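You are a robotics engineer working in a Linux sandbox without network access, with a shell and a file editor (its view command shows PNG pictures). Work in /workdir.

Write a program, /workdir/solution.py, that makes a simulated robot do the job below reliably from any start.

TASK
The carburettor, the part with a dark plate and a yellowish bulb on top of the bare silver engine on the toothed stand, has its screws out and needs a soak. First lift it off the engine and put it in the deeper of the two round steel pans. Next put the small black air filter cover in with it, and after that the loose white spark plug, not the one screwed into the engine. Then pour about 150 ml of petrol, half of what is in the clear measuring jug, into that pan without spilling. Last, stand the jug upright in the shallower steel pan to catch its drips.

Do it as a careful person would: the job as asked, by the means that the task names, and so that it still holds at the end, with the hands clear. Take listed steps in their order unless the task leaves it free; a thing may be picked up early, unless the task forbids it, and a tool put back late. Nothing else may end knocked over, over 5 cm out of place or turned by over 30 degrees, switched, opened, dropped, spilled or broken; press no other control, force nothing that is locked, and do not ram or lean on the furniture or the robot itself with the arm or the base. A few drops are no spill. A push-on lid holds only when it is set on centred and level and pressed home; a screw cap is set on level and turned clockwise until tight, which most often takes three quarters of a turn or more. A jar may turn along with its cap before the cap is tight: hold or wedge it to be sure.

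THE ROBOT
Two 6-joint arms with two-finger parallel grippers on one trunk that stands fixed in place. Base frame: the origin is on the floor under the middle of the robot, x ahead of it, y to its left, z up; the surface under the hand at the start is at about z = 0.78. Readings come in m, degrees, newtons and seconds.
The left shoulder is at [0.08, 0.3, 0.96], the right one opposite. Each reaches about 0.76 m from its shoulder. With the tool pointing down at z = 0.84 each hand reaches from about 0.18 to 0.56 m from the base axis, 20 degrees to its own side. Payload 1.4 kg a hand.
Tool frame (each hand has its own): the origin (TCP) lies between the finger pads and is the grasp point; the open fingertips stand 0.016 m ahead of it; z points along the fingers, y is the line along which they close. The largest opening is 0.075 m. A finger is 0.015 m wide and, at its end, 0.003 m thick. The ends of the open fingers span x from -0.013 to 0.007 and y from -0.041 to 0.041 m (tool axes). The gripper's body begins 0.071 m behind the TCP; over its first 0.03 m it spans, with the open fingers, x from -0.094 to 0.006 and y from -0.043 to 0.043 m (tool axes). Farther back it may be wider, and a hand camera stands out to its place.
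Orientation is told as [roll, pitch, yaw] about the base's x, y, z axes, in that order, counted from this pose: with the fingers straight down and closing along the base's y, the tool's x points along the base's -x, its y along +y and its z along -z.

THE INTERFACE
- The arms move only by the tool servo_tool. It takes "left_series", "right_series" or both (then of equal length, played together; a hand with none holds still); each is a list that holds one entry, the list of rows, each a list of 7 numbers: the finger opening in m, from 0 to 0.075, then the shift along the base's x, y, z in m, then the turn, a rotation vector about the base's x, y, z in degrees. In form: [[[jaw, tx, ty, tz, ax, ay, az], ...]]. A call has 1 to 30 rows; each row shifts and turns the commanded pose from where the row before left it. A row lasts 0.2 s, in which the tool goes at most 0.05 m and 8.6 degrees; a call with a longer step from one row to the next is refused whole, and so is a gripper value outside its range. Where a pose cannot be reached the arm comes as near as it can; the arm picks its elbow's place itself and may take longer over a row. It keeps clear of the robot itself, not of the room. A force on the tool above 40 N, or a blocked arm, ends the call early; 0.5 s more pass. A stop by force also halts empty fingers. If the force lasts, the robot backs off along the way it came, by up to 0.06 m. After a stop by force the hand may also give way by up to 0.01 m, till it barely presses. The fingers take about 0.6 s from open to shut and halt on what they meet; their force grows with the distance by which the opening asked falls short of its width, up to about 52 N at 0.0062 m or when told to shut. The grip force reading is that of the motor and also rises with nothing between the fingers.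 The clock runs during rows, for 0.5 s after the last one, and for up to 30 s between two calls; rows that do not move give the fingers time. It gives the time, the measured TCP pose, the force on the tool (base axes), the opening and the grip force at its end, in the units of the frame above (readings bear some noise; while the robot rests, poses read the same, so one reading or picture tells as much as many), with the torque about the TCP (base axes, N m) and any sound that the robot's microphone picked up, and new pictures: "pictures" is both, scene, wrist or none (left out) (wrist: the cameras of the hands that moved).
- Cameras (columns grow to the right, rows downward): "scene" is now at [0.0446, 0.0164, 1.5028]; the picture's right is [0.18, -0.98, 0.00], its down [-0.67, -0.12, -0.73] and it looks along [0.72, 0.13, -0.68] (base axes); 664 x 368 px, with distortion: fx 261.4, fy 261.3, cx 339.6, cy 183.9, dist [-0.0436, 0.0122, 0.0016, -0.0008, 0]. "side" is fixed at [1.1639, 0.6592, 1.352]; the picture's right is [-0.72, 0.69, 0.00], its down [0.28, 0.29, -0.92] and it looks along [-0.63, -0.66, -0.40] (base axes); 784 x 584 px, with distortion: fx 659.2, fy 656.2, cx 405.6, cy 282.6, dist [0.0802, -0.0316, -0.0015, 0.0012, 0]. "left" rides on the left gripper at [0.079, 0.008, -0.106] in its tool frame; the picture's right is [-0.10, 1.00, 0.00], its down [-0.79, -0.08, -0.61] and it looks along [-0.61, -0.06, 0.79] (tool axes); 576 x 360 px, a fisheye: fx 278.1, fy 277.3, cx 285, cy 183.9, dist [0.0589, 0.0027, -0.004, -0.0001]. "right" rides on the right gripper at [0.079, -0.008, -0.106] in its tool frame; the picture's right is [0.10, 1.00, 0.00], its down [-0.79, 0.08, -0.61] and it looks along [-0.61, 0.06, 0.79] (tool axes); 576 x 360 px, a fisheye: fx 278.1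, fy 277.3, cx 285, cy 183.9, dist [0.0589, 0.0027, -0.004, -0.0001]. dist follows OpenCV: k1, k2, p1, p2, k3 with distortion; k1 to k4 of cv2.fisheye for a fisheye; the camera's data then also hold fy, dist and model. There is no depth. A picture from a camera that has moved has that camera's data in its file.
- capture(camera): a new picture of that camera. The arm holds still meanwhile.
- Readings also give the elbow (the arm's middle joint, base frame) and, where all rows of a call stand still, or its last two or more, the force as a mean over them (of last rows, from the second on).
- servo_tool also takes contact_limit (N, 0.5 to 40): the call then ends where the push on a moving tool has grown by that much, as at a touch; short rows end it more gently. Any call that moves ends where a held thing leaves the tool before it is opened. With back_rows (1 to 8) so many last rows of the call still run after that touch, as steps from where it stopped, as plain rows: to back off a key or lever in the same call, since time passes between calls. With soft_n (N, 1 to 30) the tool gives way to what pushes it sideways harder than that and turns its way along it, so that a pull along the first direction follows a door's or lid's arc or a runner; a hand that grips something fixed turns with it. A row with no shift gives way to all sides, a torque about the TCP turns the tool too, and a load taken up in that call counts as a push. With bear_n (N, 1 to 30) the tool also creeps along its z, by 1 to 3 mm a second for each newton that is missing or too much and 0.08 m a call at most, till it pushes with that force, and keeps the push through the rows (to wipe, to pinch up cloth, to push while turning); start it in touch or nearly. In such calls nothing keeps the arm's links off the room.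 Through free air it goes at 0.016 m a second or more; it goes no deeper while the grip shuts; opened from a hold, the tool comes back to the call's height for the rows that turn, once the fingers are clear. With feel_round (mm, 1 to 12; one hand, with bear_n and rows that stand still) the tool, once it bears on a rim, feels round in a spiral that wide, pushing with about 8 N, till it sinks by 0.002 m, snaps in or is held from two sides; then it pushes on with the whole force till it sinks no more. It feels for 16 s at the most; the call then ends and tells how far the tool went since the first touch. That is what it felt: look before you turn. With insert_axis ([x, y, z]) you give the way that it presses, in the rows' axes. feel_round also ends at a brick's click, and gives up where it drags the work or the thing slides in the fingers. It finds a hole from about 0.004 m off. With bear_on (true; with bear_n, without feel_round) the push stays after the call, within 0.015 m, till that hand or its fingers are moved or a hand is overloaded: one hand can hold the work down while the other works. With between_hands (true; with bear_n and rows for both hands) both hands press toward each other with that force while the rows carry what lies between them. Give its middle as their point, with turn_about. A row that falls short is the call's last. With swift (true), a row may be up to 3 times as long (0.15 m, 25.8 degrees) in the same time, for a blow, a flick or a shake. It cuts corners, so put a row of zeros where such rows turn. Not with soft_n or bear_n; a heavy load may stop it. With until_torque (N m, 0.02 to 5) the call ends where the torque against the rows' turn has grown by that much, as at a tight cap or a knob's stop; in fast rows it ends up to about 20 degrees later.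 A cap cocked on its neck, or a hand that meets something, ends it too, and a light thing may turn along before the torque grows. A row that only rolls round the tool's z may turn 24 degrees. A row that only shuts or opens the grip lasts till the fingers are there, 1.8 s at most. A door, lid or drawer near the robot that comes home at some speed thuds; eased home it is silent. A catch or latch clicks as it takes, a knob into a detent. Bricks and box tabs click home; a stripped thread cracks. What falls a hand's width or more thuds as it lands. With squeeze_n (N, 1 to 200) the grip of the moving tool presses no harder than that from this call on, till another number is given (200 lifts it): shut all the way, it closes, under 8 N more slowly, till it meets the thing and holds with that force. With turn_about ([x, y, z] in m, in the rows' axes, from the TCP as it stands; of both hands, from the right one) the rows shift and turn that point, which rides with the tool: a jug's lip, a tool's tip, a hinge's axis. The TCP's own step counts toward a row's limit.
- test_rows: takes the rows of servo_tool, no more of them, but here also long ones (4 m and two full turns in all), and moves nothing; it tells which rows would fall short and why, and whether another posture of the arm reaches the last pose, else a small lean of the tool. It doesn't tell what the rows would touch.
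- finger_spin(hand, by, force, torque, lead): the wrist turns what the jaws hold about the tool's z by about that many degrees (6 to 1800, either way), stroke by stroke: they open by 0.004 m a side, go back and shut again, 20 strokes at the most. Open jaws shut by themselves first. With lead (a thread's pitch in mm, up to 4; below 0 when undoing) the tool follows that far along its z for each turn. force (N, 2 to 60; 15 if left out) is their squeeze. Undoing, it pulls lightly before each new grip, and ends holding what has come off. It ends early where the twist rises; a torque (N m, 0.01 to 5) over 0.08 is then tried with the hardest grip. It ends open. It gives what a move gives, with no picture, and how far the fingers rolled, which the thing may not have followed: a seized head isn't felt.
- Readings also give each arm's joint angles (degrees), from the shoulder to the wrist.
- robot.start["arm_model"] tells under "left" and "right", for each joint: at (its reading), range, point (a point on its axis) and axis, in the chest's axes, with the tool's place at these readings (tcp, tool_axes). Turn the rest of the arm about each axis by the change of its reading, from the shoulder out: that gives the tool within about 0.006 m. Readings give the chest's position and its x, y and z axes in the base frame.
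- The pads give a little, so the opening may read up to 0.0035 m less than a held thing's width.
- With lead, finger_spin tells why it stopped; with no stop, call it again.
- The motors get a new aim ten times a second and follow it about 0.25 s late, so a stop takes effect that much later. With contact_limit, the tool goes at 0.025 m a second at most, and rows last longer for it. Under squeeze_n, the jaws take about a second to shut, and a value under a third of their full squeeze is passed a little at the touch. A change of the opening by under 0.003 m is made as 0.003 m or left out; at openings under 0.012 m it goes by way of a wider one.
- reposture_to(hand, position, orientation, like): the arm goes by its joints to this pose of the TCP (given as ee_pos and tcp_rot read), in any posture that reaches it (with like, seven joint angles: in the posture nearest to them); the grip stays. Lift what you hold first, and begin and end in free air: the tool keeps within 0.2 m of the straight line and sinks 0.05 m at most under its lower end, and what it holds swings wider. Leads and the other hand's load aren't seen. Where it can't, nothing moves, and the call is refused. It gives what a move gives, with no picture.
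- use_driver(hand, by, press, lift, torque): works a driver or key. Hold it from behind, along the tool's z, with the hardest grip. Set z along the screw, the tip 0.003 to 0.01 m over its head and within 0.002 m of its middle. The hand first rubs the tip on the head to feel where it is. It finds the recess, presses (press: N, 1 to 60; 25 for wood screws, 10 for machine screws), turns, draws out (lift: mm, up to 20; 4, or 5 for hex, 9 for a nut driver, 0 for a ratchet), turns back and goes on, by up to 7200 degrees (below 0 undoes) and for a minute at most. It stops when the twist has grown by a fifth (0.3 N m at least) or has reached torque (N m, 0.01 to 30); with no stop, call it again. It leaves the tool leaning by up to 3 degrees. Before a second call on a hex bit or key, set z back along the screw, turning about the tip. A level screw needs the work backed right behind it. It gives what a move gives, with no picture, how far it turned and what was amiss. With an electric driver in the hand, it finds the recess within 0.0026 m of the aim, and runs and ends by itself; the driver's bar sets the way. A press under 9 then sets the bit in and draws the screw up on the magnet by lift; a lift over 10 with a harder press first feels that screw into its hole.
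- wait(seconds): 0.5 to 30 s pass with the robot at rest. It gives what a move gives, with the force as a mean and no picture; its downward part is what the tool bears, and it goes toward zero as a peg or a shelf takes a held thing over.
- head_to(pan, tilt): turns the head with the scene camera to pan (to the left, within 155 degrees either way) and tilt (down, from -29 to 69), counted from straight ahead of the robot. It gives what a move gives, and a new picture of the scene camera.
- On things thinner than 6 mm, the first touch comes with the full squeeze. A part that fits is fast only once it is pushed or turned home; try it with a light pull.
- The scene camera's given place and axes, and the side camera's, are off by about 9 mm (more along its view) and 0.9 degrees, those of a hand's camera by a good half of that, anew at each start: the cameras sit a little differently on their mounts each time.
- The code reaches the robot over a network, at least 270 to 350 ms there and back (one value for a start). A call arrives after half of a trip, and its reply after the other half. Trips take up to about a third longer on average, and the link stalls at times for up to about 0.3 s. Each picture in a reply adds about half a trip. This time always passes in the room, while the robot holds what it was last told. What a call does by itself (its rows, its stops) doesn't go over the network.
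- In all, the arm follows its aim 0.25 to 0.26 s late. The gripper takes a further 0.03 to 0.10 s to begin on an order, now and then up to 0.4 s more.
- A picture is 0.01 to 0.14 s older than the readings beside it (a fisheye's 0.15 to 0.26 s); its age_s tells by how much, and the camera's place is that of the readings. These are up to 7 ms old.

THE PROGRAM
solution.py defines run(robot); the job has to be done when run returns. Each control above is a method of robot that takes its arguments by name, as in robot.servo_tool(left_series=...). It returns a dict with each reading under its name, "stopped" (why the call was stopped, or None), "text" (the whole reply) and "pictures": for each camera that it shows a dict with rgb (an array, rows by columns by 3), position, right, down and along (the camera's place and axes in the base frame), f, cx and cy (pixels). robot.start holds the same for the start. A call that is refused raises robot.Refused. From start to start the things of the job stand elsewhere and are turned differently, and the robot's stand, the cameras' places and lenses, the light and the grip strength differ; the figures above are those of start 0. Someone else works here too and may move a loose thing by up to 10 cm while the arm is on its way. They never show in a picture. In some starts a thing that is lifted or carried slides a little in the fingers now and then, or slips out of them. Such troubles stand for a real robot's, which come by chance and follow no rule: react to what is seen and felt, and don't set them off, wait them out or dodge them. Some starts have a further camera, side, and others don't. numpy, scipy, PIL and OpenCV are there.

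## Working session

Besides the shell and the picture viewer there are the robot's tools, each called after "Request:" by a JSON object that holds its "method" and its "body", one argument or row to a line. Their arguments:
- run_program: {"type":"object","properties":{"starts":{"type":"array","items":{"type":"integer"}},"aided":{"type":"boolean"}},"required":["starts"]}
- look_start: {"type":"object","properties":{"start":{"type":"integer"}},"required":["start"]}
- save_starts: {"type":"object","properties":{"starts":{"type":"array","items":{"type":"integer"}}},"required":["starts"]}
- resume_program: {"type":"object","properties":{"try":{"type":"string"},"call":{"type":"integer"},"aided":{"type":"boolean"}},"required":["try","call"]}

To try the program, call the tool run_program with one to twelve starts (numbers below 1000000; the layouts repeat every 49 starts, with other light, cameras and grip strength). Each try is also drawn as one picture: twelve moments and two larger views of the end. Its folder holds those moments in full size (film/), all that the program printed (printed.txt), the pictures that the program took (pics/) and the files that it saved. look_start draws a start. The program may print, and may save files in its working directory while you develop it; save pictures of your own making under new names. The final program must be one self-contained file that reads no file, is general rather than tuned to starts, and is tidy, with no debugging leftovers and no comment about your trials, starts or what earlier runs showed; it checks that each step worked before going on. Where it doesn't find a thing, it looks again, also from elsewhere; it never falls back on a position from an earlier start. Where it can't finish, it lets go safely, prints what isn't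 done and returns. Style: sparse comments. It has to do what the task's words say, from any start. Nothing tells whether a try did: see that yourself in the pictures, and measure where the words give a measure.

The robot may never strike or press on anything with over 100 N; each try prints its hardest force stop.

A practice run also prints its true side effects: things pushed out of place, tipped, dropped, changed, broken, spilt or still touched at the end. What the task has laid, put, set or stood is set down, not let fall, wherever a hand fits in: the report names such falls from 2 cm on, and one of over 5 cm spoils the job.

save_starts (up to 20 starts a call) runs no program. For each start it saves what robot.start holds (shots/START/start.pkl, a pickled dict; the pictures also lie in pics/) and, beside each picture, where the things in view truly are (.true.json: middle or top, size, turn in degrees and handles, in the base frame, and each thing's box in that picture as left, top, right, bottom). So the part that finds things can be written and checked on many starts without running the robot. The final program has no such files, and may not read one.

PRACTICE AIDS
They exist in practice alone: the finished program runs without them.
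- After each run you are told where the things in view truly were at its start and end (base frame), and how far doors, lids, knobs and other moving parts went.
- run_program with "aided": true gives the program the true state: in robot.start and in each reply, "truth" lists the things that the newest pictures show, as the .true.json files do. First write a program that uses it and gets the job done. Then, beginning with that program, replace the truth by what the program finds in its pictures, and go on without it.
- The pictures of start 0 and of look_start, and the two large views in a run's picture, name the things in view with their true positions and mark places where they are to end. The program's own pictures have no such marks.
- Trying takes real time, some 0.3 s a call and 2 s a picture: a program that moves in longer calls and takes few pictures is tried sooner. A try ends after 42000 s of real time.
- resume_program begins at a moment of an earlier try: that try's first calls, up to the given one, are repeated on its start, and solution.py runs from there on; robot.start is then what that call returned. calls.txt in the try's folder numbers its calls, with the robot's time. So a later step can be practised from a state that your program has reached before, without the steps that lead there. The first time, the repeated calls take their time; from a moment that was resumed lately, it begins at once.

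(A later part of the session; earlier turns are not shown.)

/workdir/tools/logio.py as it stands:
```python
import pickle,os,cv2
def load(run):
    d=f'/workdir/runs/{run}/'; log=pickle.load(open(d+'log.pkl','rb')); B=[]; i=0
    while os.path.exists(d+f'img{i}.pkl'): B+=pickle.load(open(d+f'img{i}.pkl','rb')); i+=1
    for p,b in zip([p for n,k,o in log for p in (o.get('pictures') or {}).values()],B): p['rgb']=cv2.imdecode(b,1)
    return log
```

Request:
{"method": "run_program", "body": {
  "starts": [0,6,8,30,18,10,11,12,13,14,15,16],
  "aided": true
}}

```text
start 0: the program ran to its end; ended at 492 s after 204 calls; force stops 0; side effects: none; picture: runs/016_start0/film.png
truly, at the start (base frame, m): carburettor middle [0.562, 0.174, 1.049], turned -125.0 degrees; steel wash tin middle [0.472, -0.097, 0.809], turned 101.0 degrees; air filter cover middle [0.556, 0.428, 0.793], turned 12.0 degrees; new spark plug middle [0.4, 0.284, 0.789], turned -90.0 degrees; measuring jug middle [0.541, -0.415, 0.852], turned -93.0 degrees; screw dish middle [0.785, -0.272, 0.801], turned -14.0 degrees; starter cup middle [0.541, 0.187, 0.982], turned to 0.0 degrees (shut 0.0, open 360.0); sprocket engine stand middle [0.557, 0.165, 0.85], turned -90.0 degrees; bare engine middle [0.556, 0.18, 0.985], turned -125.0 degrees; choke lever middle [0.533, 0.198, 1.059], turned to 0.0 degrees (shut 0.0, open 40.0); intake block middle [0.567, 0.159, 1.021], turned -125.0 degrees; stop switch wire middle [0.639, 0.237, 0.992]; primer bulb middle [0.549, 0.133, 1.046], slid to -0.0 (shut 0.0, open 0.006); throttle lever middle [0.581, 0.138, 1.046], turned to -0.0 degrees (shut 0.0, open 60.0); spark plug middle [0.621, 0.113, 0.97], turned -125.0 degrees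; oily cotton rag middle [0.662, -0.638, 0.794]
truly, at the end (base frame, m): carburettor middle [0.465, -0.096, 0.802], turned -165.0 degrees; steel wash tin middle [0.472, -0.097, 0.809], turned 101.0 degrees; air filter cover middle [0.454, -0.085, 0.833], turned 9.0 degrees; new spark plug middle [0.499, -0.119, 0.792], turned 18.0 degrees; measuring jug middle [0.785, -0.292, 0.866], turned -119.0 degrees; screw dish middle [0.785, -0.272, 0.801], turned -14.0 degrees
truly, parts that move: starter cup turns from 0 (shut) to 360 (open) degrees: 0 at the start, 0 to 0 on the way, 0 at the end; choke lever turns from 0 (shut) to 40 (open) degrees: 0 at the start, 0 to 0.9 on the way, 0.9 at the end; primer bulb slides from 0 (shut) to 6 (open) mm: -0 at the start, -0 to -0 on the way, -0 at the end; throttle lever turns from 0 (shut) to 60 (open) degrees: -0 at the start, -0 to -0 on the way, -0 at the end; toolbox hasp turns from 186 (shut) to 0 (open) degrees: -0 at the start, -0 to -0 on the way, -0 at the end
{'left': 8, 'right': 8}
carb 0.0589 167.2
   zmax 1.11 36
    carb [0.465, -0.096, 0.802] -165 0 0.784
   grasp (30, -9, 12)
cover 0.0539 241.1
   zmax 0.92 128
    cover [0.454, -0.085, 0.833] 9 4 0.817
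   grasp (25, 0, 0)
plug 0.0201 324.6
   zmax 0.92 108
    plug [0.499, -0.119, 0.792] 18 103 0.773
jug 0.0099 429.4
    off [16.  7. -5.] tilt 8 w 0.0096
   az 110
    off [17.  9. -2.] tilt 0 w 0.0096
    off [15. 10. -2.] tilt 34 w 0.0096
   tilt est 33.8 34 0.0096
    off [15. -4. -4.] tilt 4 w 0.0096
    jug [0.785, -0.292, 0.866] -119 0 0.794
cpu 45 real 694

start 6: the program ran to its end; ended at 485 s after 224 calls; force stops 0; side effects: none; picture: runs/016_start6/film.png
truly, at the start (base frame, m): carburettor middle [0.562, 0.174, 1.049], turned -125.0 degrees; steel wash tin middle [0.424, -0.1, 0.809], turned -70.0 degrees; air filter cover middle [0.471, 0.44, 0.793], turned 92.0 degrees; new spark plug middle [0.4, 0.284, 0.789], turned -90.0 degrees; measuring jug middle [0.422, -0.382, 0.852], turned 5.0 degrees; screw dish middle [0.784, -0.186, 0.801], turned 39.0 degrees; sprocket engine stand middle [0.557, 0.165, 0.85], turned -90.0 degrees; starter cup middle [0.541, 0.187, 0.982], turned to 0.0 degrees (shut 0.0, open 360.0); bare engine middle [0.556, 0.18, 0.985], turned -125.0 degrees; choke lever middle [0.533, 0.198, 1.059], turned to 0.0 degrees (shut 0.0, open 40.0); intake block middle [0.567, 0.159, 1.021], turned -125.0 degrees; stop switch wire middle [0.639, 0.237, 0.992]; primer bulb middle [0.549, 0.133, 1.046], slid to -0.0 (shut 0.0, open 0.006); throttle lever middle [0.581, 0.138, 1.046], turned to -0.0 degrees (shut 0.0, open 60.0); spark plug middle [0.621, 0.113, 0.97], turned -125.0 degrees; oily cotton rag middle [0.662, -0.638, 0.794]
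truly, at the end (base frame, m): carburettor middle [0.416, -0.102, 0.802], turned -164.0 degrees; steel wash tin middle [0.424, -0.1, 0.809], turned -70.0 degrees; air filter cover middle [0.41, -0.099, 0.834], turned 1.0 degrees; new spark plug middle [0.472, -0.099, 0.792], turned -60.0 degrees; measuring jug middle [0.793, -0.202, 0.866], turned -112.0 degrees; screw dish middle [0.787, -0.188, 0.801], turned 42.0 degrees
truly, parts that move: starter cup turns from 0 (shut) to 360 (open) degrees: 0 at the start, 0 to 0 on the way, 0 at the end; choke lever turns from 0 (shut) to 40 (open) degrees: 0 at the start, 0 to 0 on the way, 0 at the end; primer bulb slides from 0 (shut) to 6 (open) mm: -0 at the start, -0 to -0 on the way, -0 at the end; throttle lever turns from 0 (shut) to 60 (open) degrees: -0 at the start, -0 to -0 on the way, -0 at the end
{'left': 8, 'right': 8}
carb 0.0588 147.3
   zmax 1.11 40
    carb [0.416, -0.101, 0.802] -164 0 0.784
   grasp (30, 0, 0)
cover 0.0571 209.0
   zmax 0.92 97
    cover [0.409, -0.099, 0.834] 1 0 0.821
   grasp (25, 0, 0)
plug 0.0202 297.6
   zmax 0.92 75
    plug [0.472, -0.099, 0.792] -60 102 0.778
turn -70 -130 90 0 0
jug 0.0048 379.9
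    jug [0.404, -0.402, 0.852] -68 0 0.78
jug 0.0097 426.1
    off [18. 19. -8.] tilt 4 w 0.0092
   az 110
    off [20. 12. -3.] tilt 1 w 0.0092
    off [18. 12. -4.] tilt 35 w 0.0092
   tilt est 34.0 35 0.0092
    off [ 13.   5. -15.] tilt 3 w 0.009
    jug [0.793, -0.202, 0.866] -112 0 0.794
cpu 51 real 1064

start 8: the program ran to its end; ended at 553 s after 248 calls; force stops 0; side effects: none; picture: runs/016_start8/film.png
truly, at the start (base frame, m): carburettor middle [0.512, 0.174, 1.049], turned -125.0 degrees; steel wash tin middle [0.42, -0.087, 0.809], turned -116.0 degrees; air filter cover middle [0.55, 0.378, 0.793], turned -173.0 degrees; new spark plug middle [0.35, 0.284, 0.789], turned -90.0 degrees; measuring jug middle [0.554, -0.404, 0.852], turned 26.0 degrees; screw dish middle [0.675, -0.128, 0.801], turned -138.0 degrees; starter cup middle [0.491, 0.187, 0.982], turned to 0.0 degrees (shut 0.0, open 360.0); sprocket engine stand middle [0.507, 0.165, 0.85], turned -90.0 degrees; bare engine middle [0.506, 0.18, 0.985], turned -125.0 degrees; choke lever middle [0.483, 0.198, 1.059], turned to 0.0 degrees (shut 0.0, open 40.0); intake block middle [0.517, 0.159, 1.021], turned -125.0 degrees; primer bulb middle [0.499, 0.133, 1.046], slid to -0.0 (shut 0.0, open 0.006); stop switch wire middle [0.589, 0.237, 0.992]; throttle lever middle [0.531, 0.138, 1.046], turned to -0.0 degrees (shut 0.0, open 60.0); spark plug middle [0.571, 0.113, 0.97], turned -125.0 degrees; oily cotton rag middle [0.612, -0.638, 0.794]
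truly, at the end (base frame, m): carburettor middle [0.413, -0.089, 0.802], turned -165.0 degrees; steel wash tin middle [0.42, -0.087, 0.809], turned -116.0 degrees; air filter cover middle [0.404, -0.087, 0.834], turned -155.0 degrees; new spark plug middle [0.465, -0.088, 0.793], turned 83.0 degrees; measuring jug middle [0.695, -0.132, 0.866], turned -53.0 degrees; screw dish middle [0.676, -0.127, 0.801], turned -139.0 degrees; starter cup middle [0.492, 0.187, 0.982], turned to 0.0 degrees (shut 0.0, open 360.0)
truly, parts that move: starter cup turns from 0 (shut) to 360 (open) degrees: 0 at the start, 0 to 0 on the way, 0 at the end; choke lever turns from 0 (shut) to 40 (open) degrees: 0 at the start, 0 to 0 on the way, 0 at the end; primer bulb slides from 0 (shut) to 6 (open) mm: -0 at the start, -0 to -0 on the way, -0 at the end; throttle lever turns from 0 (shut) to 60 (open) degrees: -0 at the start, -0 to -0 on the way, -0 at the end; toolbox hasp turns from 186 (shut) to 0 (open) degrees: -0 at the start, -0 to -0 on the way, -0 at the end
{'left': 8, 'right': 8}
carb 0.0587 161.6
   [62] stopped: stopped in row 10 (left hand): the held thing left the tool; the commanded pose is now the measured one
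SLIP carb t 164.9 tcp [0.506 0.19  1.098]
    carb [0.518, 0.171, 1.049] -129 0 1.031
 no best
 no best
carb 0.0586 203.4
   zmax 1.1 38
    carb [0.412, -0.089, 0.802] -165 0 0.784
   grasp (30, 5, 12)
cover 0.0588 271.3
   zmax 0.92 110
    cover [0.404, -0.087, 0.834] -155 0 0.821
   grasp (25, 0, 0)
plug 0.0202 359.4
   zmax 0.93 80
    plug [0.465, -0.088, 0.793] 83 90 0.784
turn -90 -130 90 20 0
jug 0.0035 445.3
    jug [0.55, -0.429, 0.852] -68 0 0.78
jug 0.0098 494.1
    off [ 9. 14. -5.] tilt 5 w 0.0096
   az 110
    off [11.  9.  3.] tilt 0 w 0.0096
    off [10.  8. -1.] tilt 34 w 0.0096
   tilt est 33.7 34 0.0096
    off [12. 12. -8.] tilt 0 w 0.0096
    jug [0.695, -0.132, 0.866] -53 0 0.794
cpu 51 real 796

start 30: the program ran to its end; ended at 493 s after 215 calls; force stops 0; side effects: none; picture: runs/016_start30/film.png
truly, at the start (base frame, m): carburettor middle [0.512, 0.174, 1.049], turned -125.0 degrees; steel wash tin middle [0.384, -0.079, 0.809], turned -83.0 degrees; air filter cover middle [0.355, 0.402, 0.793], turned -128.0 degrees; new spark plug middle [0.35, 0.284, 0.789], turned -90.0 degrees; measuring jug middle [0.466, -0.3, 0.852], turned 89.0 degrees; screw dish middle [0.705, -0.267, 0.801], turned 33.0 degrees; starter cup middle [0.491, 0.187, 0.982], turned to 0.0 degrees (shut 0.0, open 360.0); sprocket engine stand middle [0.507, 0.165, 0.85], turned -90.0 degrees; bare engine middle [0.506, 0.18, 0.985], turned -125.0 degrees; choke lever middle [0.483, 0.198, 1.059], turned to 0.0 degrees (shut 0.0, open 40.0); intake block middle [0.517, 0.159, 1.021], turned -125.0 degrees; primer bulb middle [0.499, 0.133, 1.046], slid to -0.0 (shut 0.0, open 0.006); stop switch wire middle [0.589, 0.237, 0.992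]; throttle lever middle [0.531, 0.138, 1.046], turned to -0.0 degrees (shut 0.0, open 60.0); spark plug middle [0.571, 0.113, 0.97], turned -125.0 degrees
truly, at the end (base frame, m): carburettor middle [0.375, -0.08, 0.802], turned -160.0 degrees; steel wash tin middle [0.384, -0.079, 0.809], turned -83.0 degrees; air filter cover middle [0.363, -0.079, 0.834], turned -153.0 degrees; new spark plug middle [0.438, -0.097, 0.792], turned 156.0 degrees; measuring jug middle [0.702, -0.281, 0.866], turned -151.0 degrees; screw dish middle [0.705, -0.267, 0.801], turned 33.0 degrees; starter cup middle [0.491, 0.187, 0.982], turned to 0.0 degrees (shut 0.0, open 360.0)
truly, parts that move: starter cup turns from 0 (shut) to 360 (open) degrees: 0 at the start, 0 to 0 on the way, 0 at the end; choke lever turns from 0 (shut) to 40 (open) degrees: 0 at the start, 0 to 0.1 on the way, 0.1 at the end; primer bulb slides from 0 (shut) to 6 (open) mm: -0 at the start, -0 to -0 on the way, -0 at the end; throttle lever turns from 0 (shut) to 60 (open) degrees: -0 at the start, -0 to -0 on the way, -0 at the end
{'left': 8, 'right': 8}
carb 0.0588 164.2
   zmax 1.11 39
    carb [0.38, -0.082, 0.802] -168 0 0.784
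   grasp (30, 0, 0)
cover 0.0592 231.2
   zmax 0.91 76
    cover [0.368, -0.079, 0.834] -161 0 0.821
   grasp (25, 0, 0)
plug 0.02 306.9
   zmax 0.94 86
    plug [0.438, -0.097, 0.792] 156 103 0.773
turn -130 90 -90 20 0
jug 0.0042 385.0
    jug [0.481, -0.326, 0.852] -35 0 0.78
jug 0.0098 430.9
    off [ 6. 17. -3.] tilt 3 w 0.0096
   az 110
    off [12.  9.  3.] tilt 1 w 0.0096
    off [11. 11.  0.] tilt 34 w 0.0096
   tilt est 34.1 34 0.0096
    off [ 7. -6. -6.] tilt 1 w 0.0096
    jug [0.702, -0.281, 0.866] -151 0 0.794
cpu 54 real 1100

start 18: the program ran to its end; ended at 527 s after 215 calls; force stops 0; side effects: air filter cover was let fall 2 cm into its place; picture: runs/016_start18/film.png
truly, at the start (base frame, m): carburettor middle [0.462, 0.174, 1.049], turned -125.0 degrees; steel wash tin middle [0.359, -0.167, 0.809], turned 175.0 degrees; air filter cover middle [0.485, 0.343, 0.793], turned 132.0 degrees; new spark plug middle [0.3, 0.284, 0.789], turned -90.0 degrees; measuring jug middle [0.381, -0.373, 0.852], turned 44.0 degrees; screw dish middle [0.612, -0.28, 0.801], turned -46.0 degrees; sprocket engine stand middle [0.457, 0.165, 0.85], turned -90.0 degrees; starter cup middle [0.441, 0.187, 0.982], turned to 0.0 degrees (shut 0.0, open 360.0); bare engine middle [0.456, 0.18, 0.985], turned -125.0 degrees; choke lever middle [0.433, 0.198, 1.059], turned to 0.0 degrees (shut 0.0, open 40.0); intake block middle [0.467, 0.159, 1.021], turned -125.0 degrees; stop switch wire middle [0.539, 0.237, 0.992]; primer bulb middle [0.449, 0.133, 1.046], slid to -0.0 (shut 0.0, open 0.006); throttle lever middle [0.481, 0.138, 1.046], turned to -0.0 degrees (shut 0.0, open 60.0); spark plug middle [0.521, 0.113, 0.97],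 turned -125.0 degrees; oily cotton rag middle [0.562, -0.638, 0.794]
truly, at the end (base frame, m): carburettor middle [0.351, -0.167, 0.802], turned -165.0 degrees; steel wash tin middle [0.361, -0.167, 0.809], turned 175.0 degrees; air filter cover middle [0.333, -0.19, 0.828], turned 29.0 degrees; new spark plug middle [0.395, -0.193, 0.792], turned 22.0 degrees; measuring jug middle [0.605, -0.296, 0.866], turned -158.0 degrees; screw dish middle [0.612, -0.28, 0.801], turned -45.0 degrees; throttle lever middle [0.343, -0.208, 0.799], turned to -0.0 degrees (shut 0.0, open 60.0); starter cup middle [0.441, 0.187, 0.982], turned to 0.0 degrees (shut 0.0, open 360.0); bare engine middle [0.456, 0.18, 0.985], turned -125.0 degrees; stop switch wire middle [0.539, 0.237, 0.992]; intake block middle [0.467, 0.159, 1.021], turned -124.0 degrees; oily cotton rag middle [0.562, -0.638, 0.794]
truly, parts that move: starter cup turns from 0 (shut) to 360 (open) degrees: 0 at the start, 0 to 0 on the way, 0 at the end; choke lever turns from 0 (shut) to 40 (open) degrees: 0 at the start, 0 to 2.2 on the way, 2.2 at the end; primer bulb slides from 0 (shut) to 6 (open) mm: -0 at the start, -0 to -0 on the way, -0 at the end; throttle lever turns from 0 (shut) to 60 (open) degrees: -0 at the start, -0 to -0 on the way, -0 at the end; toolbox hasp turns from 186 (shut) to 0 (open) degrees: -0 at the start, -0 to -0 on the way, -0 at the end
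{'left': 8, 'right': 8}
carb 0.0588 165.2
   zmax 1.13 31
    carb [0.349, -0.167, 0.802] -165 0 0.784
   grasp (20, 5, 0)
cover 0.0593 233.7
    off [19. -1.  1.] tilt 2 w 0.0593
   zmax 0.95 123
    off [ -6. -22.   2.] tilt 14 w 0.0592
    cover [0.332, -0.19, 0.828] 29 20 0.8
   grasp (20, 0, 0)
plug 0.0202 324.8
   zmax 0.9 106
    off [-6. -5. -5.] tilt 79 w 0.0202
    plug [0.395, -0.193, 0.792] 22 102 0.778
turn -110 130 -90 0 0
jug 0.0046 415.6
    off [-2.  9.  2.] tilt 2 w 0.0046
    jug [0.385, -0.4, 0.852] -59 0 0.78
jug 0.0097 461.5
    off [ 8. 12. -4.] tilt 3 w 0.0096
   az 130
    off [9. 9. 1.] tilt 0 w 0.0096
    off [ 7. 12. -0.] tilt 33 w 0.0096
   tilt est 32.8 33 0.0096
    off [  4. -12. -12.] tilt 3 w 0.0096
    jug [0.605, -0.296, 0.866] -158 0 0.794
cpu 52 real 1192

start 10: the program ran to its end; ended at 535 s after 223 calls; force stops 0; side effects: none; picture: runs/016_start10/film.png
truly, at the start (base frame, m): carburettor middle [0.462, 0.124, 1.049], turned -125.0 degrees; steel wash tin middle [0.336, -0.153, 0.809], turned -114.0 degrees; air filter cover middle [0.432, 0.303, 0.793], turned 68.0 degrees; new spark plug middle [0.3, 0.234, 0.789], turned -90.0 degrees; measuring jug middle [0.394, -0.455, 0.852], turned 36.0 degrees; screw dish middle [0.654, -0.308, 0.801], turned -152.0 degrees; sprocket engine stand middle [0.457, 0.115, 0.85], turned -90.0 degrees; starter cup middle [0.441, 0.137, 0.982], turned to 0.0 degrees (shut 0.0, open 360.0); bare engine middle [0.456, 0.13, 0.985], turned -125.0 degrees; stop switch wire middle [0.539, 0.187, 0.992]; choke lever middle [0.433, 0.148, 1.059], turned to 0.0 degrees (shut 0.0, open 40.0); intake block middle [0.467, 0.109, 1.021], turned -125.0 degrees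; primer bulb middle [0.449, 0.083, 1.046], slid to -0.0 (shut 0.0, open 0.006); spark plug middle [0.521, 0.063, 0.97], turned -125.0 degrees; throttle lever middle [0.481, 0.088, 1.046], turned to -0.0 degrees (shut 0.0, open 60.0); oily cotton rag middle [0.562, -0.688, 0.794]
truly, at the end (base frame, m): carburettor middle [0.321, -0.15, 0.802], turned -164.0 degrees; steel wash tin middle [0.336, -0.153, 0.809], turned -114.0 degrees; air filter cover middle [0.311, -0.15, 0.834], turned 0.0 degrees; new spark plug middle [0.383, -0.173, 0.793], turned -168.0 degrees; measuring jug middle [0.648, -0.323, 0.866], turned -160.0 degrees; screw dish middle [0.654, -0.309, 0.801], turned -152.0 degrees; throttle lever middle [0.314, -0.191, 0.799], turned to -0.0 degrees (shut 0.0, open 60.0); primer bulb middle [0.286, -0.174, 0.799], slid to -0.0 (shut 0.0, open 0.006)
truly, parts that move: starter cup turns from 0 (shut) to 360 (open) degrees: 0 at the start, 0 to 0 on the way, 0 at the end; choke lever turns from 0 (shut) to 40 (open) degrees: 0 at the start, 0 to 2.4 on the way, 2.4 at the end; primer bulb slides from 0 (shut) to 6 (open) mm: -0 at the start, -0 to -0 on the way, -0 at the end; throttle lever turns from 0 (shut) to 60 (open) degrees: -0 at the start, -0 to -0 on the way, -0 at the end
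{'left': 8, 'right': 8}
carb 0.0588 161.0
   zmax 1.15 45
    off [-5.  4. -7.] tilt 5 w 0.0588
    carb [0.321, -0.15, 0.802] -164 0 0.784
   grasp (30, 0, 0)
cover 0.0569 236.2
   zmax 0.93 108
    off [-8. -1. -7.] tilt 0 w 0.0567
    cover [0.311, -0.15, 0.834] 0 0 0.821
   grasp (30, 0, 0)
plug 0.0202 325.6
   zmax 0.93 107
    off [-9. -4. -6.] tilt 90 w 0.0202
    plug [0.383, -0.173, 0.793] -168 90 0.779
turn -110 130 -90 10 0
jug 0.0038 418.2
    jug [0.385, -0.476, 0.852] -70 0 0.78
jug 0.0099 464.3
    off [11. 12. -3.] tilt 4 w 0.0097
   az 140
    off [10. 15. -1.] tilt 1 w 0.0097
    off [ 7. 16. -0.] tilt 31 w 0.0097
   tilt est 31.5 31 0.0097
    off [  6. -10. -12.] tilt 3 w 0.0095
    jug [0.648, -0.323, 0.866] -160 0 0.794
cpu 55 real 1119

start 11: the program ran to its end; ended at 523 s after 224 calls; force stops 0; side effects: none; picture: runs/016_start11/film.png
truly, at the start (base frame, m): carburettor middle [0.512, 0.174, 1.049], turned -125.0 degrees; steel wash tin middle [0.411, -0.13, 0.809], turned 134.0 degrees; air filter cover middle [0.518, 0.405, 0.793], turned 162.0 degrees; new spark plug middle [0.35, 0.284, 0.789], turned -90.0 degrees; measuring jug middle [0.478, -0.408, 0.852], turned 1.0 degrees; screw dish middle [0.728, -0.109, 0.801], turned -175.0 degrees; starter cup middle [0.491, 0.187, 0.982], turned to 0.0 degrees (shut 0.0, open 360.0); sprocket engine stand middle [0.507, 0.165, 0.85], turned -90.0 degrees; bare engine middle [0.506, 0.18, 0.985], turned -125.0 degrees; choke lever middle [0.483, 0.198, 1.059], turned to 0.0 degrees (shut 0.0, open 40.0); intake block middle [0.517, 0.159, 1.021], turned -125.0 degrees; primer bulb middle [0.499, 0.133, 1.046], slid to -0.0 (shut 0.0, open 0.006);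 stop switch wire middle [0.589, 0.237, 0.992]; throttle lever middle [0.531, 0.138, 1.046], turned to -0.0 degrees (shut 0.0, open 60.0); spark plug middle [0.571, 0.113, 0.97], turned -125.0 degrees
truly, at the end (base frame, m): carburettor middle [0.403, -0.134, 0.802], turned -168.0 degrees; steel wash tin middle [0.411, -0.13, 0.809], turned 134.0 degrees; air filter cover middle [0.389, -0.136, 0.834], turned 16.0 degrees; new spark plug middle [0.459, -0.13, 0.792], turned -61.0 degrees; measuring jug middle [0.744, -0.12, 0.866], turned -93.0 degrees; screw dish middle [0.733, -0.106, 0.801], turned -177.0 degrees; starter cup middle [0.491, 0.187, 0.982], turned to 0.0 degrees (shut 0.0, open 360.0)
truly, parts that move: starter cup turns from 0 (shut) to 360 (open) degrees: 0 at the start, 0 to 0 on the way, 0 at the end; choke lever turns from 0 (shut) to 40 (open) degrees: 0 at the start, 0 to 0.2 on the way, 0.2 at the end; primer bulb slides from 0 (shut) to 6 (open) mm: -0 at the start, -0 to -0 on the way, -0 at the end; throttle lever turns from 0 (shut) to 60 (open) degrees: -0 at the start, -0 to -0 on the way, -0 at the end; toolbox hasp turns from 186 (shut) to 0 (open) degrees: -0 at the start, -0 to -0 on the way, -0 at the end
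{'left': 8, 'right': 8}
carb 0.0592 166.6
   zmax 1.11 37
    carb [0.406, -0.133, 0.802] -167 0 0.784
   grasp (30, 5, -12)
cover 0.0598 233.5
   zmax 0.92 113
    off [-3. -8. -8.] tilt 6 w 0.0581
    cover [0.393, -0.135, 0.834] 16 4 0.817
   grasp (25, 0, 0)
plug 0.0202 321.1
   zmax 0.89 98
    plug [0.46, -0.131, 0.792] -61 102 0.778
turn -70 -130 90 10 0
jug 0.0038 415.1
    jug [0.467, -0.425, 0.852] -75 0 0.78
jug 0.0098 458.8
    off [ 12.  12. -24.] tilt 7 w 0.0096
   az 110
    off [ 12.   7. -19.] tilt 3 w 0.0096
    off [ 15.   1. -16.] tilt 33 w 0.0096
   tilt est 33.2 33 0.0096
    off [ 13.   2. -23.] tilt 3 w 0.0096
    jug [0.744, -0.12, 0.866] -93 0 0.794
cpu 48 real 1236

start 12: the program ran to its end; ended at 538 s after 232 calls; force stops 0; side effects: none; picture: runs/016_start12/film.png
truly, at the start (base frame, m): carburettor middle [0.512, 0.174, 1.049], turned -125.0 degrees; steel wash tin middle [0.434, -0.079, 0.809], turned 11.0 degrees; air filter cover middle [0.45, 0.338, 0.793], turned -102.0 degrees; new spark plug middle [0.35, 0.284, 0.789], turned -90.0 degrees; measuring jug middle [0.444, -0.265, 0.852], turned 173.0 degrees; screw dish middle [0.648, -0.107, 0.801], turned -76.0 degrees; starter cup middle [0.491, 0.187, 0.982], turned to 0.0 degrees (shut 0.0, open 360.0); sprocket engine stand middle [0.507, 0.165, 0.85], turned -90.0 degrees; bare engine middle [0.506, 0.18, 0.985], turned -125.0 degrees; choke lever middle [0.483, 0.198, 1.059], turned to 0.0 degrees (shut 0.0, open 40.0); intake block middle [0.517, 0.159, 1.021], turned -125.0 degrees; primer bulb middle [0.499, 0.133, 1.046], slid to -0.0 (shut 0.0, open 0.006); stop switch wire middle [0.589, 0.237, 0.992]; throttle lever middle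 [0.531, 0.138, 1.046], turned to -0.0 degrees (shut 0.0, open 60.0); spark plug middle [0.571, 0.113, 0.97], turned -125.0 degrees
truly, at the end (base frame, m): carburettor middle [0.426, -0.079, 0.802], turned -167.0 degrees; steel wash tin middle [0.434, -0.079, 0.809], turned 11.0 degrees; air filter cover middle [0.415, -0.089, 0.833], turned 176.0 degrees; new spark plug middle [0.47, -0.108, 0.793], turned 7.0 degrees; measuring jug middle [0.661, -0.119, 0.866], turned -86.0 degrees; screw dish middle [0.648, -0.107, 0.801], turned -76.0 degrees; starter cup middle [0.491, 0.187, 0.982], turned to 0.0 degrees (shut 0.0, open 360.0)
truly, parts that move: starter cup turns from 0 (shut) to 360 (open) degrees: 0 at the start, 0 to 0 on the way, 0 at the end; choke lever turns from 0 (shut) to 40 (open) degrees: 0 at the start, 0 to 2.4 on the way, 2.4 at the end; primer bulb slides from 0 (shut) to 6 (open) mm: -0 at the start, -0 to -0 on the way, -0 at the end; throttle lever turns from 0 (shut) to 60 (open) degrees: -0 at the start, -0 to -0 on the way, -0 at the end
{'left': 8, 'right': 8}
carb 0.0588 165.2
   zmax 1.11 34
    carb [0.426, -0.079, 0.802] -166 0 0.784
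   grasp (50, 0, 0)
MOVED cover hand [-0.069  0.013  0.072]
   grasp (30, 0, 0)
cover 0.0599 242.1
    off [11.  2.  1.] tilt 1 w 0.0596
   zmax 0.92 89
    off [  1. -13.  -3.] tilt 2 w 0.0596
    cover [0.42, -0.088, 0.834] 179 8 0.814
   grasp (25, 0, 0)
plug 0.0207 332.1
   zmax 0.92 105
    off [-8. -6. -3.] tilt 92 w 0.02
    plug [0.47, -0.108, 0.793] 7 90 0.784
turn 50 -70 -90 10 0
jug 0.0041 438.1
    off [11.  1.  3.] tilt 3 w 0.0041
    jug [0.459, -0.274, 0.852] -126 0 0.78
jug 0.0096 479.0
    off [10. -1. -4.] tilt 9 w 0.0096
   az 110
    off [11.  8. -1.] tilt 1 w 0.0096
    off [10. 10. -2.] tilt 34 w 0.0096
   tilt est 34.6 34 0.0096
    off [12.  4. -5.] tilt 1 w 0.0096
    jug [0.661, -0.119, 0.866] -86 0 0.794
cpu 50 real 1228

start 13: the program ran to its end; ended at 396 s after 174 calls; force stops 0; side effects: none; picture: runs/016_start13/film.png
truly, at the start (base frame, m): carburettor middle [0.512, 0.224, 1.049], turned -125.0 degrees; steel wash tin middle [0.427, -0.019, 0.809], turned 86.0 degrees; air filter cover middle [0.398, 0.463, 0.793], turned 87.0 degrees; new spark plug middle [0.35, 0.334, 0.789], turned -90.0 degrees; measuring jug middle [0.414, -0.228, 0.852], turned 12.0 degrees; screw dish middle [0.627, -0.223, 0.801], turned -93.0 degrees; sprocket engine stand middle [0.507, 0.215, 0.85], turned -90.0 degrees; starter cup middle [0.491, 0.237, 0.982], turned to 0.0 degrees (shut 0.0, open 360.0); bare engine middle [0.506, 0.23, 0.985], turned -125.0 degrees; choke lever middle [0.483, 0.248, 1.059], turned to 0.0 degrees (shut 0.0, open 40.0); intake block middle [0.517, 0.209, 1.021], turned -125.0 degrees; primer bulb middle [0.499, 0.183, 1.046], slid to -0.0 (shut 0.0, open 0.006); throttle lever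 middle [0.531, 0.188, 1.046], turned to -0.0 degrees (shut 0.0, open 60.0); stop switch wire middle [0.589, 0.287, 0.992]; spark plug middle [0.571, 0.163, 0.97], turned -125.0 degrees; oily cotton rag middle [0.612, -0.588, 0.794]
truly, at the end (base frame, m): carburettor middle [0.419, -0.02, 0.802], turned -166.0 degrees; steel wash tin middle [0.427, -0.019, 0.809], turned 86.0 degrees; air filter cover middle [0.368, 0.336, 0.801], turned 80.0 degrees; new spark plug middle [0.35, 0.334, 0.789], turned 88.0 degrees; measuring jug middle [0.648, -0.224, 0.866], turned -45.0 degrees; screw dish middle [0.629, -0.221, 0.801], turned -94.0 degrees; starter cup middle [0.491, 0.237, 0.982], turned to 0.0 degrees (shut 0.0, open 360.0); bare engine middle [0.506, 0.23, 0.985], turned -125.0 degrees; intake block middle [0.517, 0.209, 1.021], turned -125.0 degrees; sprocket engine stand middle [0.507, 0.215, 0.85], turned -90.0 degrees
truly, parts that move: starter cup turns from 0 (shut) to 360 (open) degrees: 0 at the start, 0 to 0 on the way, 0 at the end; choke lever turns from 0 (shut) to 40 (open) degrees: 0 at the start, 0 to 0.1 on the way, 0.1 at the end; primer bulb slides from 0 (shut) to 6 (open) mm: -0 at the start, -0 to -0 on the way, -0 at the end; throttle lever turns from 0 (shut) to 60 (open) degrees: -0 at the start, -0 to -0 on the way, -0 at the end; toolbox hasp turns from 186 (shut) to 0 (open) degrees: -0 at the start, -0 to -0 on the way, -0 at the end
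{'left': 8, 'right': 8}
carb 0.0588 160.8
   zmax 1.11 43
    carb [0.419, -0.02, 0.802] -166 0 0.784
   grasp (30, 0, 0)
cover 0.0556 231.7
   zmax 0.92 81
   [95] stopped: stopped in row 11 (left hand): the held thing left the tool; the commanded pose is now the measured one
SLIP cover t 251.0 tcp [0.359 0.344 0.854]
    cover [0.368, 0.336, 0.801] 80 16 0.777
plug no best
   grasp None
turn -50 -130 90 0 0
jug 0.0049 301.4
    off [ 9. -7.  2.] tilt 2 w 0.0049
    jug [0.414, -0.247, 0.852] -44 0 0.78
jug 0.0098 340.3
    off [ 8. 15. -2.] tilt 4 w 0.0098
   az 110
    off [11.  8.  0.] tilt 0 w 0.0095
    off [10. 10. -1.] tilt 34 w 0.0095
   tilt est 34.3 34 0.0095
    off [10. 15. -9.] tilt 1 w 0.0095
    jug [0.648, -0.224, 0.866] -45 0 0.794
cpu 45 real 917

start 14: the program ran to its end; ended at 510 s after 227 calls; force stops 0; side effects: none; picture: runs/016_start14/film.png
truly, at the start (base frame, m): carburettor middle [0.562, 0.174, 1.049], turned -125.0 degrees; steel wash tin middle [0.431, -0.062, 0.809], turned -94.0 degrees; air filter cover middle [0.388, 0.415, 0.793], turned 30.0 degrees; new spark plug middle [0.4, 0.284, 0.789], turned -90.0 degrees; measuring jug middle [0.421, -0.33, 0.852], turned 115.0 degrees; screw dish middle [0.65, -0.048, 0.801], turned -90.0 degrees; sprocket engine stand middle [0.557, 0.165, 0.85], turned -90.0 degrees; starter cup middle [0.541, 0.187, 0.982], turned to 0.0 degrees (shut 0.0, open 360.0); bare engine middle [0.556, 0.18, 0.985], turned -125.0 degrees; choke lever middle [0.533, 0.198, 1.059], turned to 0.0 degrees (shut 0.0, open 40.0); intake block middle [0.567, 0.159, 1.021], turned -125.0 degrees; stop switch wire middle [0.639, 0.237, 0.992]; primer bulb middle [0.549,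 0.133, 1.046], slid to -0.0 (shut 0.0, open 0.006); throttle lever middle [0.581, 0.138, 1.046], turned to -0.0 degrees (shut 0.0, open 60.0); spark plug middle [0.621, 0.113, 0.97], turned -125.0 degrees; oily cotton rag middle [0.662, -0.638, 0.794]
truly, at the end (base frame, m): carburettor middle [0.422, -0.063, 0.802], turned -164.0 degrees; steel wash tin middle [0.431, -0.062, 0.809], turned -94.0 degrees; air filter cover middle [0.412, -0.054, 0.833], turned 3.0 degrees; new spark plug middle [0.465, -0.097, 0.792], turned 87.0 degrees; measuring jug middle [0.671, -0.055, 0.866], turned -73.0 degrees; screw dish middle [0.655, -0.046, 0.801], turned -87.0 degrees
truly, parts that move: starter cup turns from 0 (shut) to 360 (open) degrees: 0 at the start, 0 to 0 on the way, 0 at the end; choke lever turns from 0 (shut) to 40 (open) degrees: 0 at the start, 0 to 0.2 on the way, 0.2 at the end; primer bulb slides from 0 (shut) to 6 (open) mm: -0 at the start, -0 to -0 on the way, -0 at the end; throttle lever turns from 0 (shut) to 60 (open) degrees: -0 at the start, -0 to -0 on the way, -0 at the end
{'left': 8, 'right': 8}
carb 0.0589 168.8
   zmax 1.11 39
    carb [0.422, -0.062, 0.802] -164 0 0.784
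   grasp (30, 0, 0)
cover 0.0571 235.8
   zmax 0.99 53
    cover [0.412, -0.054, 0.833] 3 5 0.817
   grasp (30, 0, 0)
plug 0.0203 309.2
   zmax 0.92 85
    plug [0.465, -0.097, 0.792] 87 103 0.773
turn 100 70 90 10 0
jug 0.0037 395.9
    jug [0.421, -0.356, 0.852] -163 0 0.78
jug 0.0097 447.2
    off [ 9. -9. -2.] tilt 8 w 0.0097
   az 110
    off [ 14.   7. -13.] tilt 1 w 0.0096
    off [ 15.   3. -12.] tilt 34 w 0.0096
   tilt est 34.7 34 0.0096
    off [ 15.   7. -21.] tilt 1 w 0.0096
    jug [0.671, -0.055, 0.866] -73 0 0.794
cpu 56 real 1129

start 15: the program ran to its end; ended at 530 s after 240 calls; force stops 0; side effects: none; picture: runs/016_start15/film.png
truly, at the start (base frame, m): carburettor middle [0.462, 0.124, 1.049], turned -125.0 degrees; steel wash tin middle [0.375, -0.127, 0.809], turned -1.0 degrees; air filter cover middle [0.453, 0.349, 0.793], turned 179.0 degrees; new spark plug middle [0.3, 0.234, 0.789], turned -90.0 degrees; measuring jug middle [0.383, -0.447, 0.852], turned 32.0 degrees; screw dish middle [0.616, -0.346, 0.801], turned -142.0 degrees; starter cup middle [0.441, 0.137, 0.982], turned to 0.0 degrees (shut 0.0, open 360.0); sprocket engine stand middle [0.457, 0.115, 0.85], turned -90.0 degrees; bare engine middle [0.456, 0.13, 0.985], turned -125.0 degrees; stop switch wire middle [0.539, 0.187, 0.992]; choke lever middle [0.433, 0.148, 1.059], turned to 0.0 degrees (shut 0.0, open 40.0); intake block middle [0.467, 0.109, 1.021], turned -125.0 degrees; primer bulb middle [0.449, 0.083, 1.046], slid to -0.0 (shut 0.0, open 0.006); spark plug middle [0.521, 0.063, 0.97], turned -125.0 degrees; throttle lever middle [0.481, 0.088, 1.046], turned to -0.0 degrees (shut 0.0, open 60.0); oily cotton rag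 middle [0.562, -0.688, 0.794]
truly, at the end (base frame, m): carburettor middle [0.37, -0.132, 0.802], turned -167.0 degrees; steel wash tin middle [0.376, -0.127, 0.809], turned -1.0 degrees; air filter cover middle [0.357, -0.136, 0.834], turned -155.0 degrees; new spark plug middle [0.424, -0.128, 0.792], turned -60.0 degrees; measuring jug middle [0.635, -0.35, 0.866], turned -54.0 degrees; screw dish middle [0.616, -0.346, 0.801], turned -142.0 degrees; throttle lever middle [0.36, -0.172, 0.799], turned to -0.0 degrees (shut 0.0, open 60.0)
truly, parts that move: starter cup turns from 0 (shut) to 360 (open) degrees: 0 at the start, 0 to 0 on the way, 0 at the end; choke lever turns from 0 (shut) to 40 (open) degrees: 0 at the start, 0 to 2.2 on the way, 2.2 at the end; primer bulb slides from 0 (shut) to 6 (open) mm: -0 at the start, -0 to -0 on the way, -0 at the end; throttle lever turns from 0 (shut) to 60 (open) degrees: -0 at the start, -0 to -0 on the way, -0 at the end; toolbox hasp turns from 186 (shut) to 0 (open) degrees: -0 at the start, -0 to -0 on the way, -0 at the end; toolbox lid turns from 0 (shut) to 180 (open) degrees: 180 at the start, 180 to 180 on the way, 180 at the end
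{'left': 8, 'right': 8}
carb 0.0588 169.9
   zmax 1.09 32
    carb [0.372, -0.131, 0.802] -167 0 0.784
   grasp (20, 0, 0)
MOVED cover hand [0.    0.012 0.058]
   grasp (40, 5, 12)
cover 0.0596 248.8
   zmax 0.91 117
    off [-2. -7. -7.] tilt 6 w 0.057
    cover [0.36, -0.134, 0.834] -154 6 0.817
   grasp (30, 0, 0)
plug 0.0207 344.2
   zmax 0.89 69
    plug [0.424, -0.128, 0.792] -60 102 0.778
turn -100 -130 90 10 0
jug 0.0037 427.3
    off [ 9. -3.  3.] tilt 4 w 0.0037
    jug [0.376, -0.474, 0.852] -73 0 0.78
jug 0.0096 470.8
    off [12.  9. -3.] tilt 3 w 0.0096
   az 110
    off [12.  6.  4.] tilt 0 w 0.0096
    off [10. 10.  1.] tilt 34 w 0.0096
   tilt est 33.7 34 0.0096
    off [13. 11. -3.] tilt 1 w 0.0096
    jug [0.635, -0.35, 0.866] -54 0 0.794
cpu 50 real 1102

start 16: the program ran to its end; ended at 482 s after 208 calls; force stops 0; side effects: none; picture: runs/016_start16/film.png
truly, at the start (base frame, m): carburettor middle [0.462, 0.174, 1.049], turned -125.0 degrees; steel wash tin middle [0.406, -0.083, 0.809], turned -146.0 degrees; air filter cover middle [0.393, 0.416, 0.793], turned -17.0 degrees; new spark plug middle [0.3, 0.284, 0.789], turned -90.0 degrees; measuring jug middle [0.398, -0.351, 0.852], turned -6.0 degrees; screw dish middle [0.655, -0.214, 0.801], turned -142.0 degrees; sprocket engine stand middle [0.457, 0.165, 0.85], turned -90.0 degrees; starter cup middle [0.441, 0.187, 0.982], turned to 0.0 degrees (shut 0.0, open 360.0); bare engine middle [0.456, 0.18, 0.985], turned -125.0 degrees; choke lever middle [0.433, 0.198, 1.059], turned to 0.0 degrees (shut 0.0, open 40.0); intake block middle [0.467, 0.159, 1.021], turned -125.0 degrees; stop switch wire middle [0.539, 0.237, 0.992]; primer bulb middle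 [0.449, 0.133, 1.046], slid to -0.0 (shut 0.0, open 0.006); throttle lever middle [0.481, 0.138, 1.046], turned to -0.0 degrees (shut 0.0, open 60.0); spark plug middle [0.521, 0.113, 0.97], turned -125.0 degrees; oily cotton rag middle [0.562, -0.638, 0.794]
truly, at the end (base frame, m): carburettor middle [0.39, -0.084, 0.802], turned -162.0 degrees; steel wash tin middle [0.408, -0.076, 0.809], turned -153.0 degrees; air filter cover middle [0.354, -0.058, 0.829], turned -116.0 degrees; new spark plug middle [0.449, -0.107, 0.792], turned -141.0 degrees; measuring jug middle [0.674, -0.22, 0.866], turned -54.0 degrees; screw dish middle [0.655, -0.214, 0.801], turned -142.0 degrees; starter cup middle [0.442, 0.188, 0.982], turned to 0.0 degrees (shut 0.0, open 360.0); bare engine middle [0.456, 0.18, 0.985], turned -126.0 degrees; stop switch wire middle [0.54, 0.237, 0.992]; intake block middle [0.467, 0.159, 1.021], turned -127.0 degrees; oily cotton rag middle [0.562, -0.638, 0.794]
truly, parts that move: starter cup turns from 0 (shut) to 360 (open) degrees: 0 at the start, 0 to 0 on the way, 0 at the end; choke lever turns from 0 (shut) to 40 (open) degrees: 0 at the start, 0 to 0 on the way, -0 at the end; primer bulb slides from 0 (shut) to 6 (open) mm: -0 at the start, -0 to -0 on the way, -0 at the end; throttle lever turns from 0 (shut) to 60 (open) degrees: -0 at the start, -0 to -0 on the way, -0 at the end; toolbox hasp turns from 186 (shut) to 0 (open) degrees: -0 at the start, -0 to -0 on the way, -0 at the end
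{'left': 8, 'right': 8}
carb 0.0589 161.1
    off [15. -7. -1.] tilt 5 w 0.0589
   zmax 1.09 36
    off [  8. -15.  -3.] tilt 3 w 0.0589
    carb [0.405, -0.094, 0.802] -163 0 0.784
   grasp (30, 0, 0)
cover 0.0581 220.5
   zmax 0.93 111
    cover [0.373, -0.075, 0.824] -146 52 0.777
   grasp (20, 0, 0)
plug 0.0201 300.2
   zmax 1.08 97
    plug [0.449, -0.107, 0.792] -141 102 0.778
turn -60 -130 90 0 0
jug 0.0046 379.5
    off [ 5. -8.  1.] tilt 2 w 0.0046
    jug [0.385, -0.37, 0.852] -73 0 0.78
jug 0.0099 422.3
    off [11.  9. -2.] tilt 4 w 0.0099
   az 110
    off [11.  6.  1.] tilt 0 w 0.0099
MOVED tin
    off [10.  9. -1.] tilt 34 w 0.0095
   tilt est 34.1 34 0.0095
    off [10.  8. -5.] tilt 1 w 0.0095
    jug [0.674, -0.22, 0.866] -54 0 0.794
cpu 50 real 719
```

```bash
cd /workdir
du -sh runs/* | tail -14; ls runs/016_start0 runs/016_start0/pics | head -40; cat tools/ls.py tools/shapes.py tools/mont.py tools/lay.py tools/tcal.py; df -h /workdir | tail -1
```

```text
2.3M	runs/014_start2
1.9M	runs/015_start2
41M	runs/016_start0
47M	runs/016_start10
47M	runs/016_start11
44M	runs/016_start12
43M	runs/016_start13
47M	runs/016_start14
45M	runs/016_start15
45M	runs/016_start16
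45M	runs/016_start18
45M	runs/016_start30
46M	runs/016_start6
51M	runs/016_start8
runs/016_start0:
calls.txt
film
film.png
img0.pkl
img1.pkl
log.pkl
notes.pkl
pics
printed.txt
solution.py

runs/016_start0/pics:
000_left.json
000_left.png
000_right.json
000_right.png
000_scene.json
000_scene.png
000_side.json
000_side.png
009_scene.json
009_scene.png
013_left.json
013_left.png
016_left.json
016_left.png
018_left.json
018_left.png
021_left.json
021_left.png
023_left.json
023_left.png
026_left.json
026_left.png
028_left.json
028_left.png
031_left.json
031_left.png
037_right.json
import logio
import sys,pickle,glob
from mont import *
run=sys.argv[1]; pat=sys.argv[2]
log=logio.load(run); notes=pickle.load(open(f'runs/{run}/notes.pkl','rb'))
ims=[]
for n,i in notes:
    if any(n.startswith(p) for p in pat.split(',')):
        p=list(log[i][2]['pictures'].values())[0]; im=(255*(p['rgb'][::-1,::-1,::-1]/255)**0.75).astype(np.uint8).copy(); cv2.putText(im,f'{i} {n}',(3,14),0,0.5,(0,255,255),1); ims.append(im)
a=int(sys.argv[3]) if len(sys.argv)>3 else 0; b=int(sys.argv[4]) if len(sys.argv)>4 else a+12
print(len(ims)); mont(ims[a:b],'v/a.png',3)
import logio
from tcal import *
from d_plan import *
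def loadrun(run):
    f=f'runs/{run}/shots.pkl'
    if os.path.exists(f): return pickle.load(open(f,'rb'))
    log,c=setup(run); notes=pickle.load(open(f'runs/{run}/notes.pkl','rb'))
    S=[];T={}; tr=[]
    for n,k,o in log:
        for t in o.get('truth') or []: T[t['name']]=t
        tr.append(dict(T))
    for n,i in notes:
        o=dict(next(l[2] for l in log[i::-1] if 'left_ee_pos' in l[2])); o['pictures']=log[i][2]['pictures']; h=list(o['pictures'])[0]
        v=mkshot(o,h); v.name=n; v.truth=tr[i]; v.i=i; S.append(v)
        if n=='survey': c.shots[h].append(v)
    c.solve()
    for v in S:
        if v.name!='survey': c.link(v,0.002,0.012); v.good=c.refine(v)
    c.maps={}; c.place(c.overview)
    pickle.dump((c,S),open(f,'wb')); return c,S
def crop(v,p,half,size=420,gamma=0.7,stretch=False):
    z=unit(p-v.eye); x=unit(np.cross(z,UP)); y=np.cross(z,x); f=size/2/(half/np.linalg.norm(p-v.eye))
    R=np.array([x,y,z]).T; u=(np.arange(size)-size/2)/f
    P=np.dstack(np.meshgrid(u,u)+(np.ones((size,size)),))@R.T+v.eye
    im=sample(v.rgb,v.project(P),cv2.INTER_CUBIC).astype(np.float32)
    if stretch: lo,hi=np.percentile(im,[8,92]); im=np.clip((im-lo)/(hi-lo)*200+30,0,255)
    im=(255*(im/255)**gamma).astype(np.uint8)[...,::-1].copy()
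    def pr(Q):
        l=(np.asarray(Q)-v.eye)@R; return l[...,:2]/l[...,2:]*f+size/2
    return im,pr
def draw(im,px,col=(0,255,0),closed=True,dots=False):
    if dots:
        for p in px: cv2.circle(im,tuple(np.round(p).astype(int)),1,col,-1)
    else: cv2.polylines(im,[np.round(px*8).astype(np.int32)],closed,col,1,cv2.LINE_AA,3)
def tpose(t,z=None): return pose(rot_z(t['yaw']),t['centre'][:2]+[t['foot_top_z'][0] if z is None else z])
def circle(r,z,n=48,c=(0,0)): a=np.linspace(0,2*np.pi,n,endpoint=False); return np.c_[c[0]+r*np.cos(a),c[1]+r*np.sin(a),np.full(n,z)]
if __name__=='__main__':
    for run in sys.argv[1:]:
        c,S=loadrun(run); show(c); print([getattr(v,'good',None) for v in S if v.name!='survey'])
import sys,cv2,numpy as np
def mont(files,out,cols=2,scale=1.0,crop=None,label=True):
    ims=[]
    for f in files:
        im=cv2.imread(f) if isinstance(f,str) else f
        if crop: im=im[crop[1]:crop[3],crop[0]:crop[2]]
        im=cv2.resize(im,None,fx=scale,fy=scale,interpolation=cv2.INTER_CUBIC if scale>1 else cv2.INTER_AREA)
        if label and isinstance(f,str): cv2.putText(im,'/'.join(f.split('/')[-3:]).replace('pics/',''),(3,12),0,0.42,(0,255,255),1)
        ims.append(im)
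    h=max(i.shape[0] for i in ims); w=max(i.shape[1] for i in ims)
    rows=(len(ims)+cols-1)//cols
    M=np.zeros((h*rows,w*cols,3),np.uint8)
    for k,i in enumerate(ims):
        M[(k//cols)*h:(k//cols)*h+i.shape[0],(k%cols)*w:(k%cols)*w+i.shape[1]]=i
    cv2.imwrite(out,M)
if __name__=='__main__':
    import argparse
    p=argparse.ArgumentParser(); p.add_argument('files',nargs='+'); p.add_argument('-o',default='/workdir/v/m.png'); p.add_argument('-c',type=int,default=2); p.add_argument('-s',type=float,default=1); p.add_argument('--crop',type=int,nargs=4)
    a=p.parse_args(); mont(a.files,a.o,a.c,a.s,a.crop)
import json,glob,os,pickle,numpy as np
def truth(s):
    T={}
    for f in glob.glob(f'/workdir/shots/{s}/pics/*.true.json'):
        for t in json.load(open(f))['things']: T.setdefault(t['name'],t)
    return T
if __name__=='__main__':
  names=set()
  for s in sorted(int(x) for x in os.listdir('shots')):
    T=truth(s); names|=set(T)
    st=pickle.load(open(f'shots/{s}/start.pkl','rb'))
    o=f"{s:2d} {'S' if 'side' in st['pictures'] else ' '} "
    for n in ['carburettor','sprocket engine stand','steel wash tin','air filter cover','new spark plug','measuring jug','screw dish']:
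        t=T.get(n)
        o+= (f"{n.split()[-1][:4]} {t['centre'][0]:.2f},{t['centre'][1]:+.2f} {t['yaw']:+4.0f}|" if t else f"{n.split()[-1][:4]} ---------------|")
    print(o, T['steel wash tin']['foot_top_z'][0], st['left_ee_pos'][2], st['chest position'])
  print(names)
import logio
from dev import *
from b_calib import *
def readpose(o,h): return pose(Rotation.from_euler('xyz',o[h+'_tcp_rot'],degrees=True).as_matrix()@DOWN_POSE,o[h+'_ee_pos'])
def mkshot(o,h): return Shot(o['pictures'][h],h,np.radians(o[h+'_joint angles'])[Kinematics.JOINTS],readpose(o,h),o[h+'_width'])
def setup(run):
    log=logio.load(run); st=log[0][2]
    chains={h:Kinematics(st['arm_model'][h],pose(np.array(st['chest axes']).T,st['chest position'])) for h in SIDES}
    ov=View([o for n,k,o in log if n=='head_to'][0]['pictures']['scene'])
    return log,Calibration(chains,ov)
def show(c):
    print('head',np.degrees(c.head[:3]).round(2),(c.head[3:]*1e3).round(1))
    for h in SIDES:
        x=c.arm[h]; print(h,'off',np.degrees(x[:6]).round(1),'base',(x[6:9]*1e3).round(1),'mount',np.degrees(x[9:12]).round(1),(x[12:15]*1e3).round(1),'give',np.degrees(x[15:]).round(2), 'tiperr',(c.shots[h][0].project(TIP_APEX,c.mount[h]@twist(x[9:15]))-c.tips[h]).ravel().round(1) if h in c.tips else None)
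if __name__=='__main__':
  for run in sys.argv[2:]:
    log,c=setup(run); N=int(sys.argv[1])
    S={h:[mkshot(o,h) for n,k,o in log[1:] if h in (o.get('pictures') or {})] for h in SIDES}
    for h in SIDES: c.shots[h]=S[h][:N]
    t=time.time(); print(run,c.solve(),time.time()-t); show(c)
    for h in SIDES:
        E=[];G=[]
        for v in S[h][N:]:
            c.link(v,0.002,0.012); G.append(c.refine(v,3)); E.append(np.r_[np.degrees(v.own[:3]),v.own[3:]*1e3])
        if E: print(h,'held-out rms',np.sqrt(np.mean(np.square(E),0)).round(2),G)
    mont([np.where(S[h][0].clear(0)[...,None]>0,S[h][0].rgb,S[h][0].rgb//2+np.uint8([0,80,0]))[...,::-1] for h in SIDES],'v/a.png',2)
/dev/vda        252G  2.6G   79G   4% /
```

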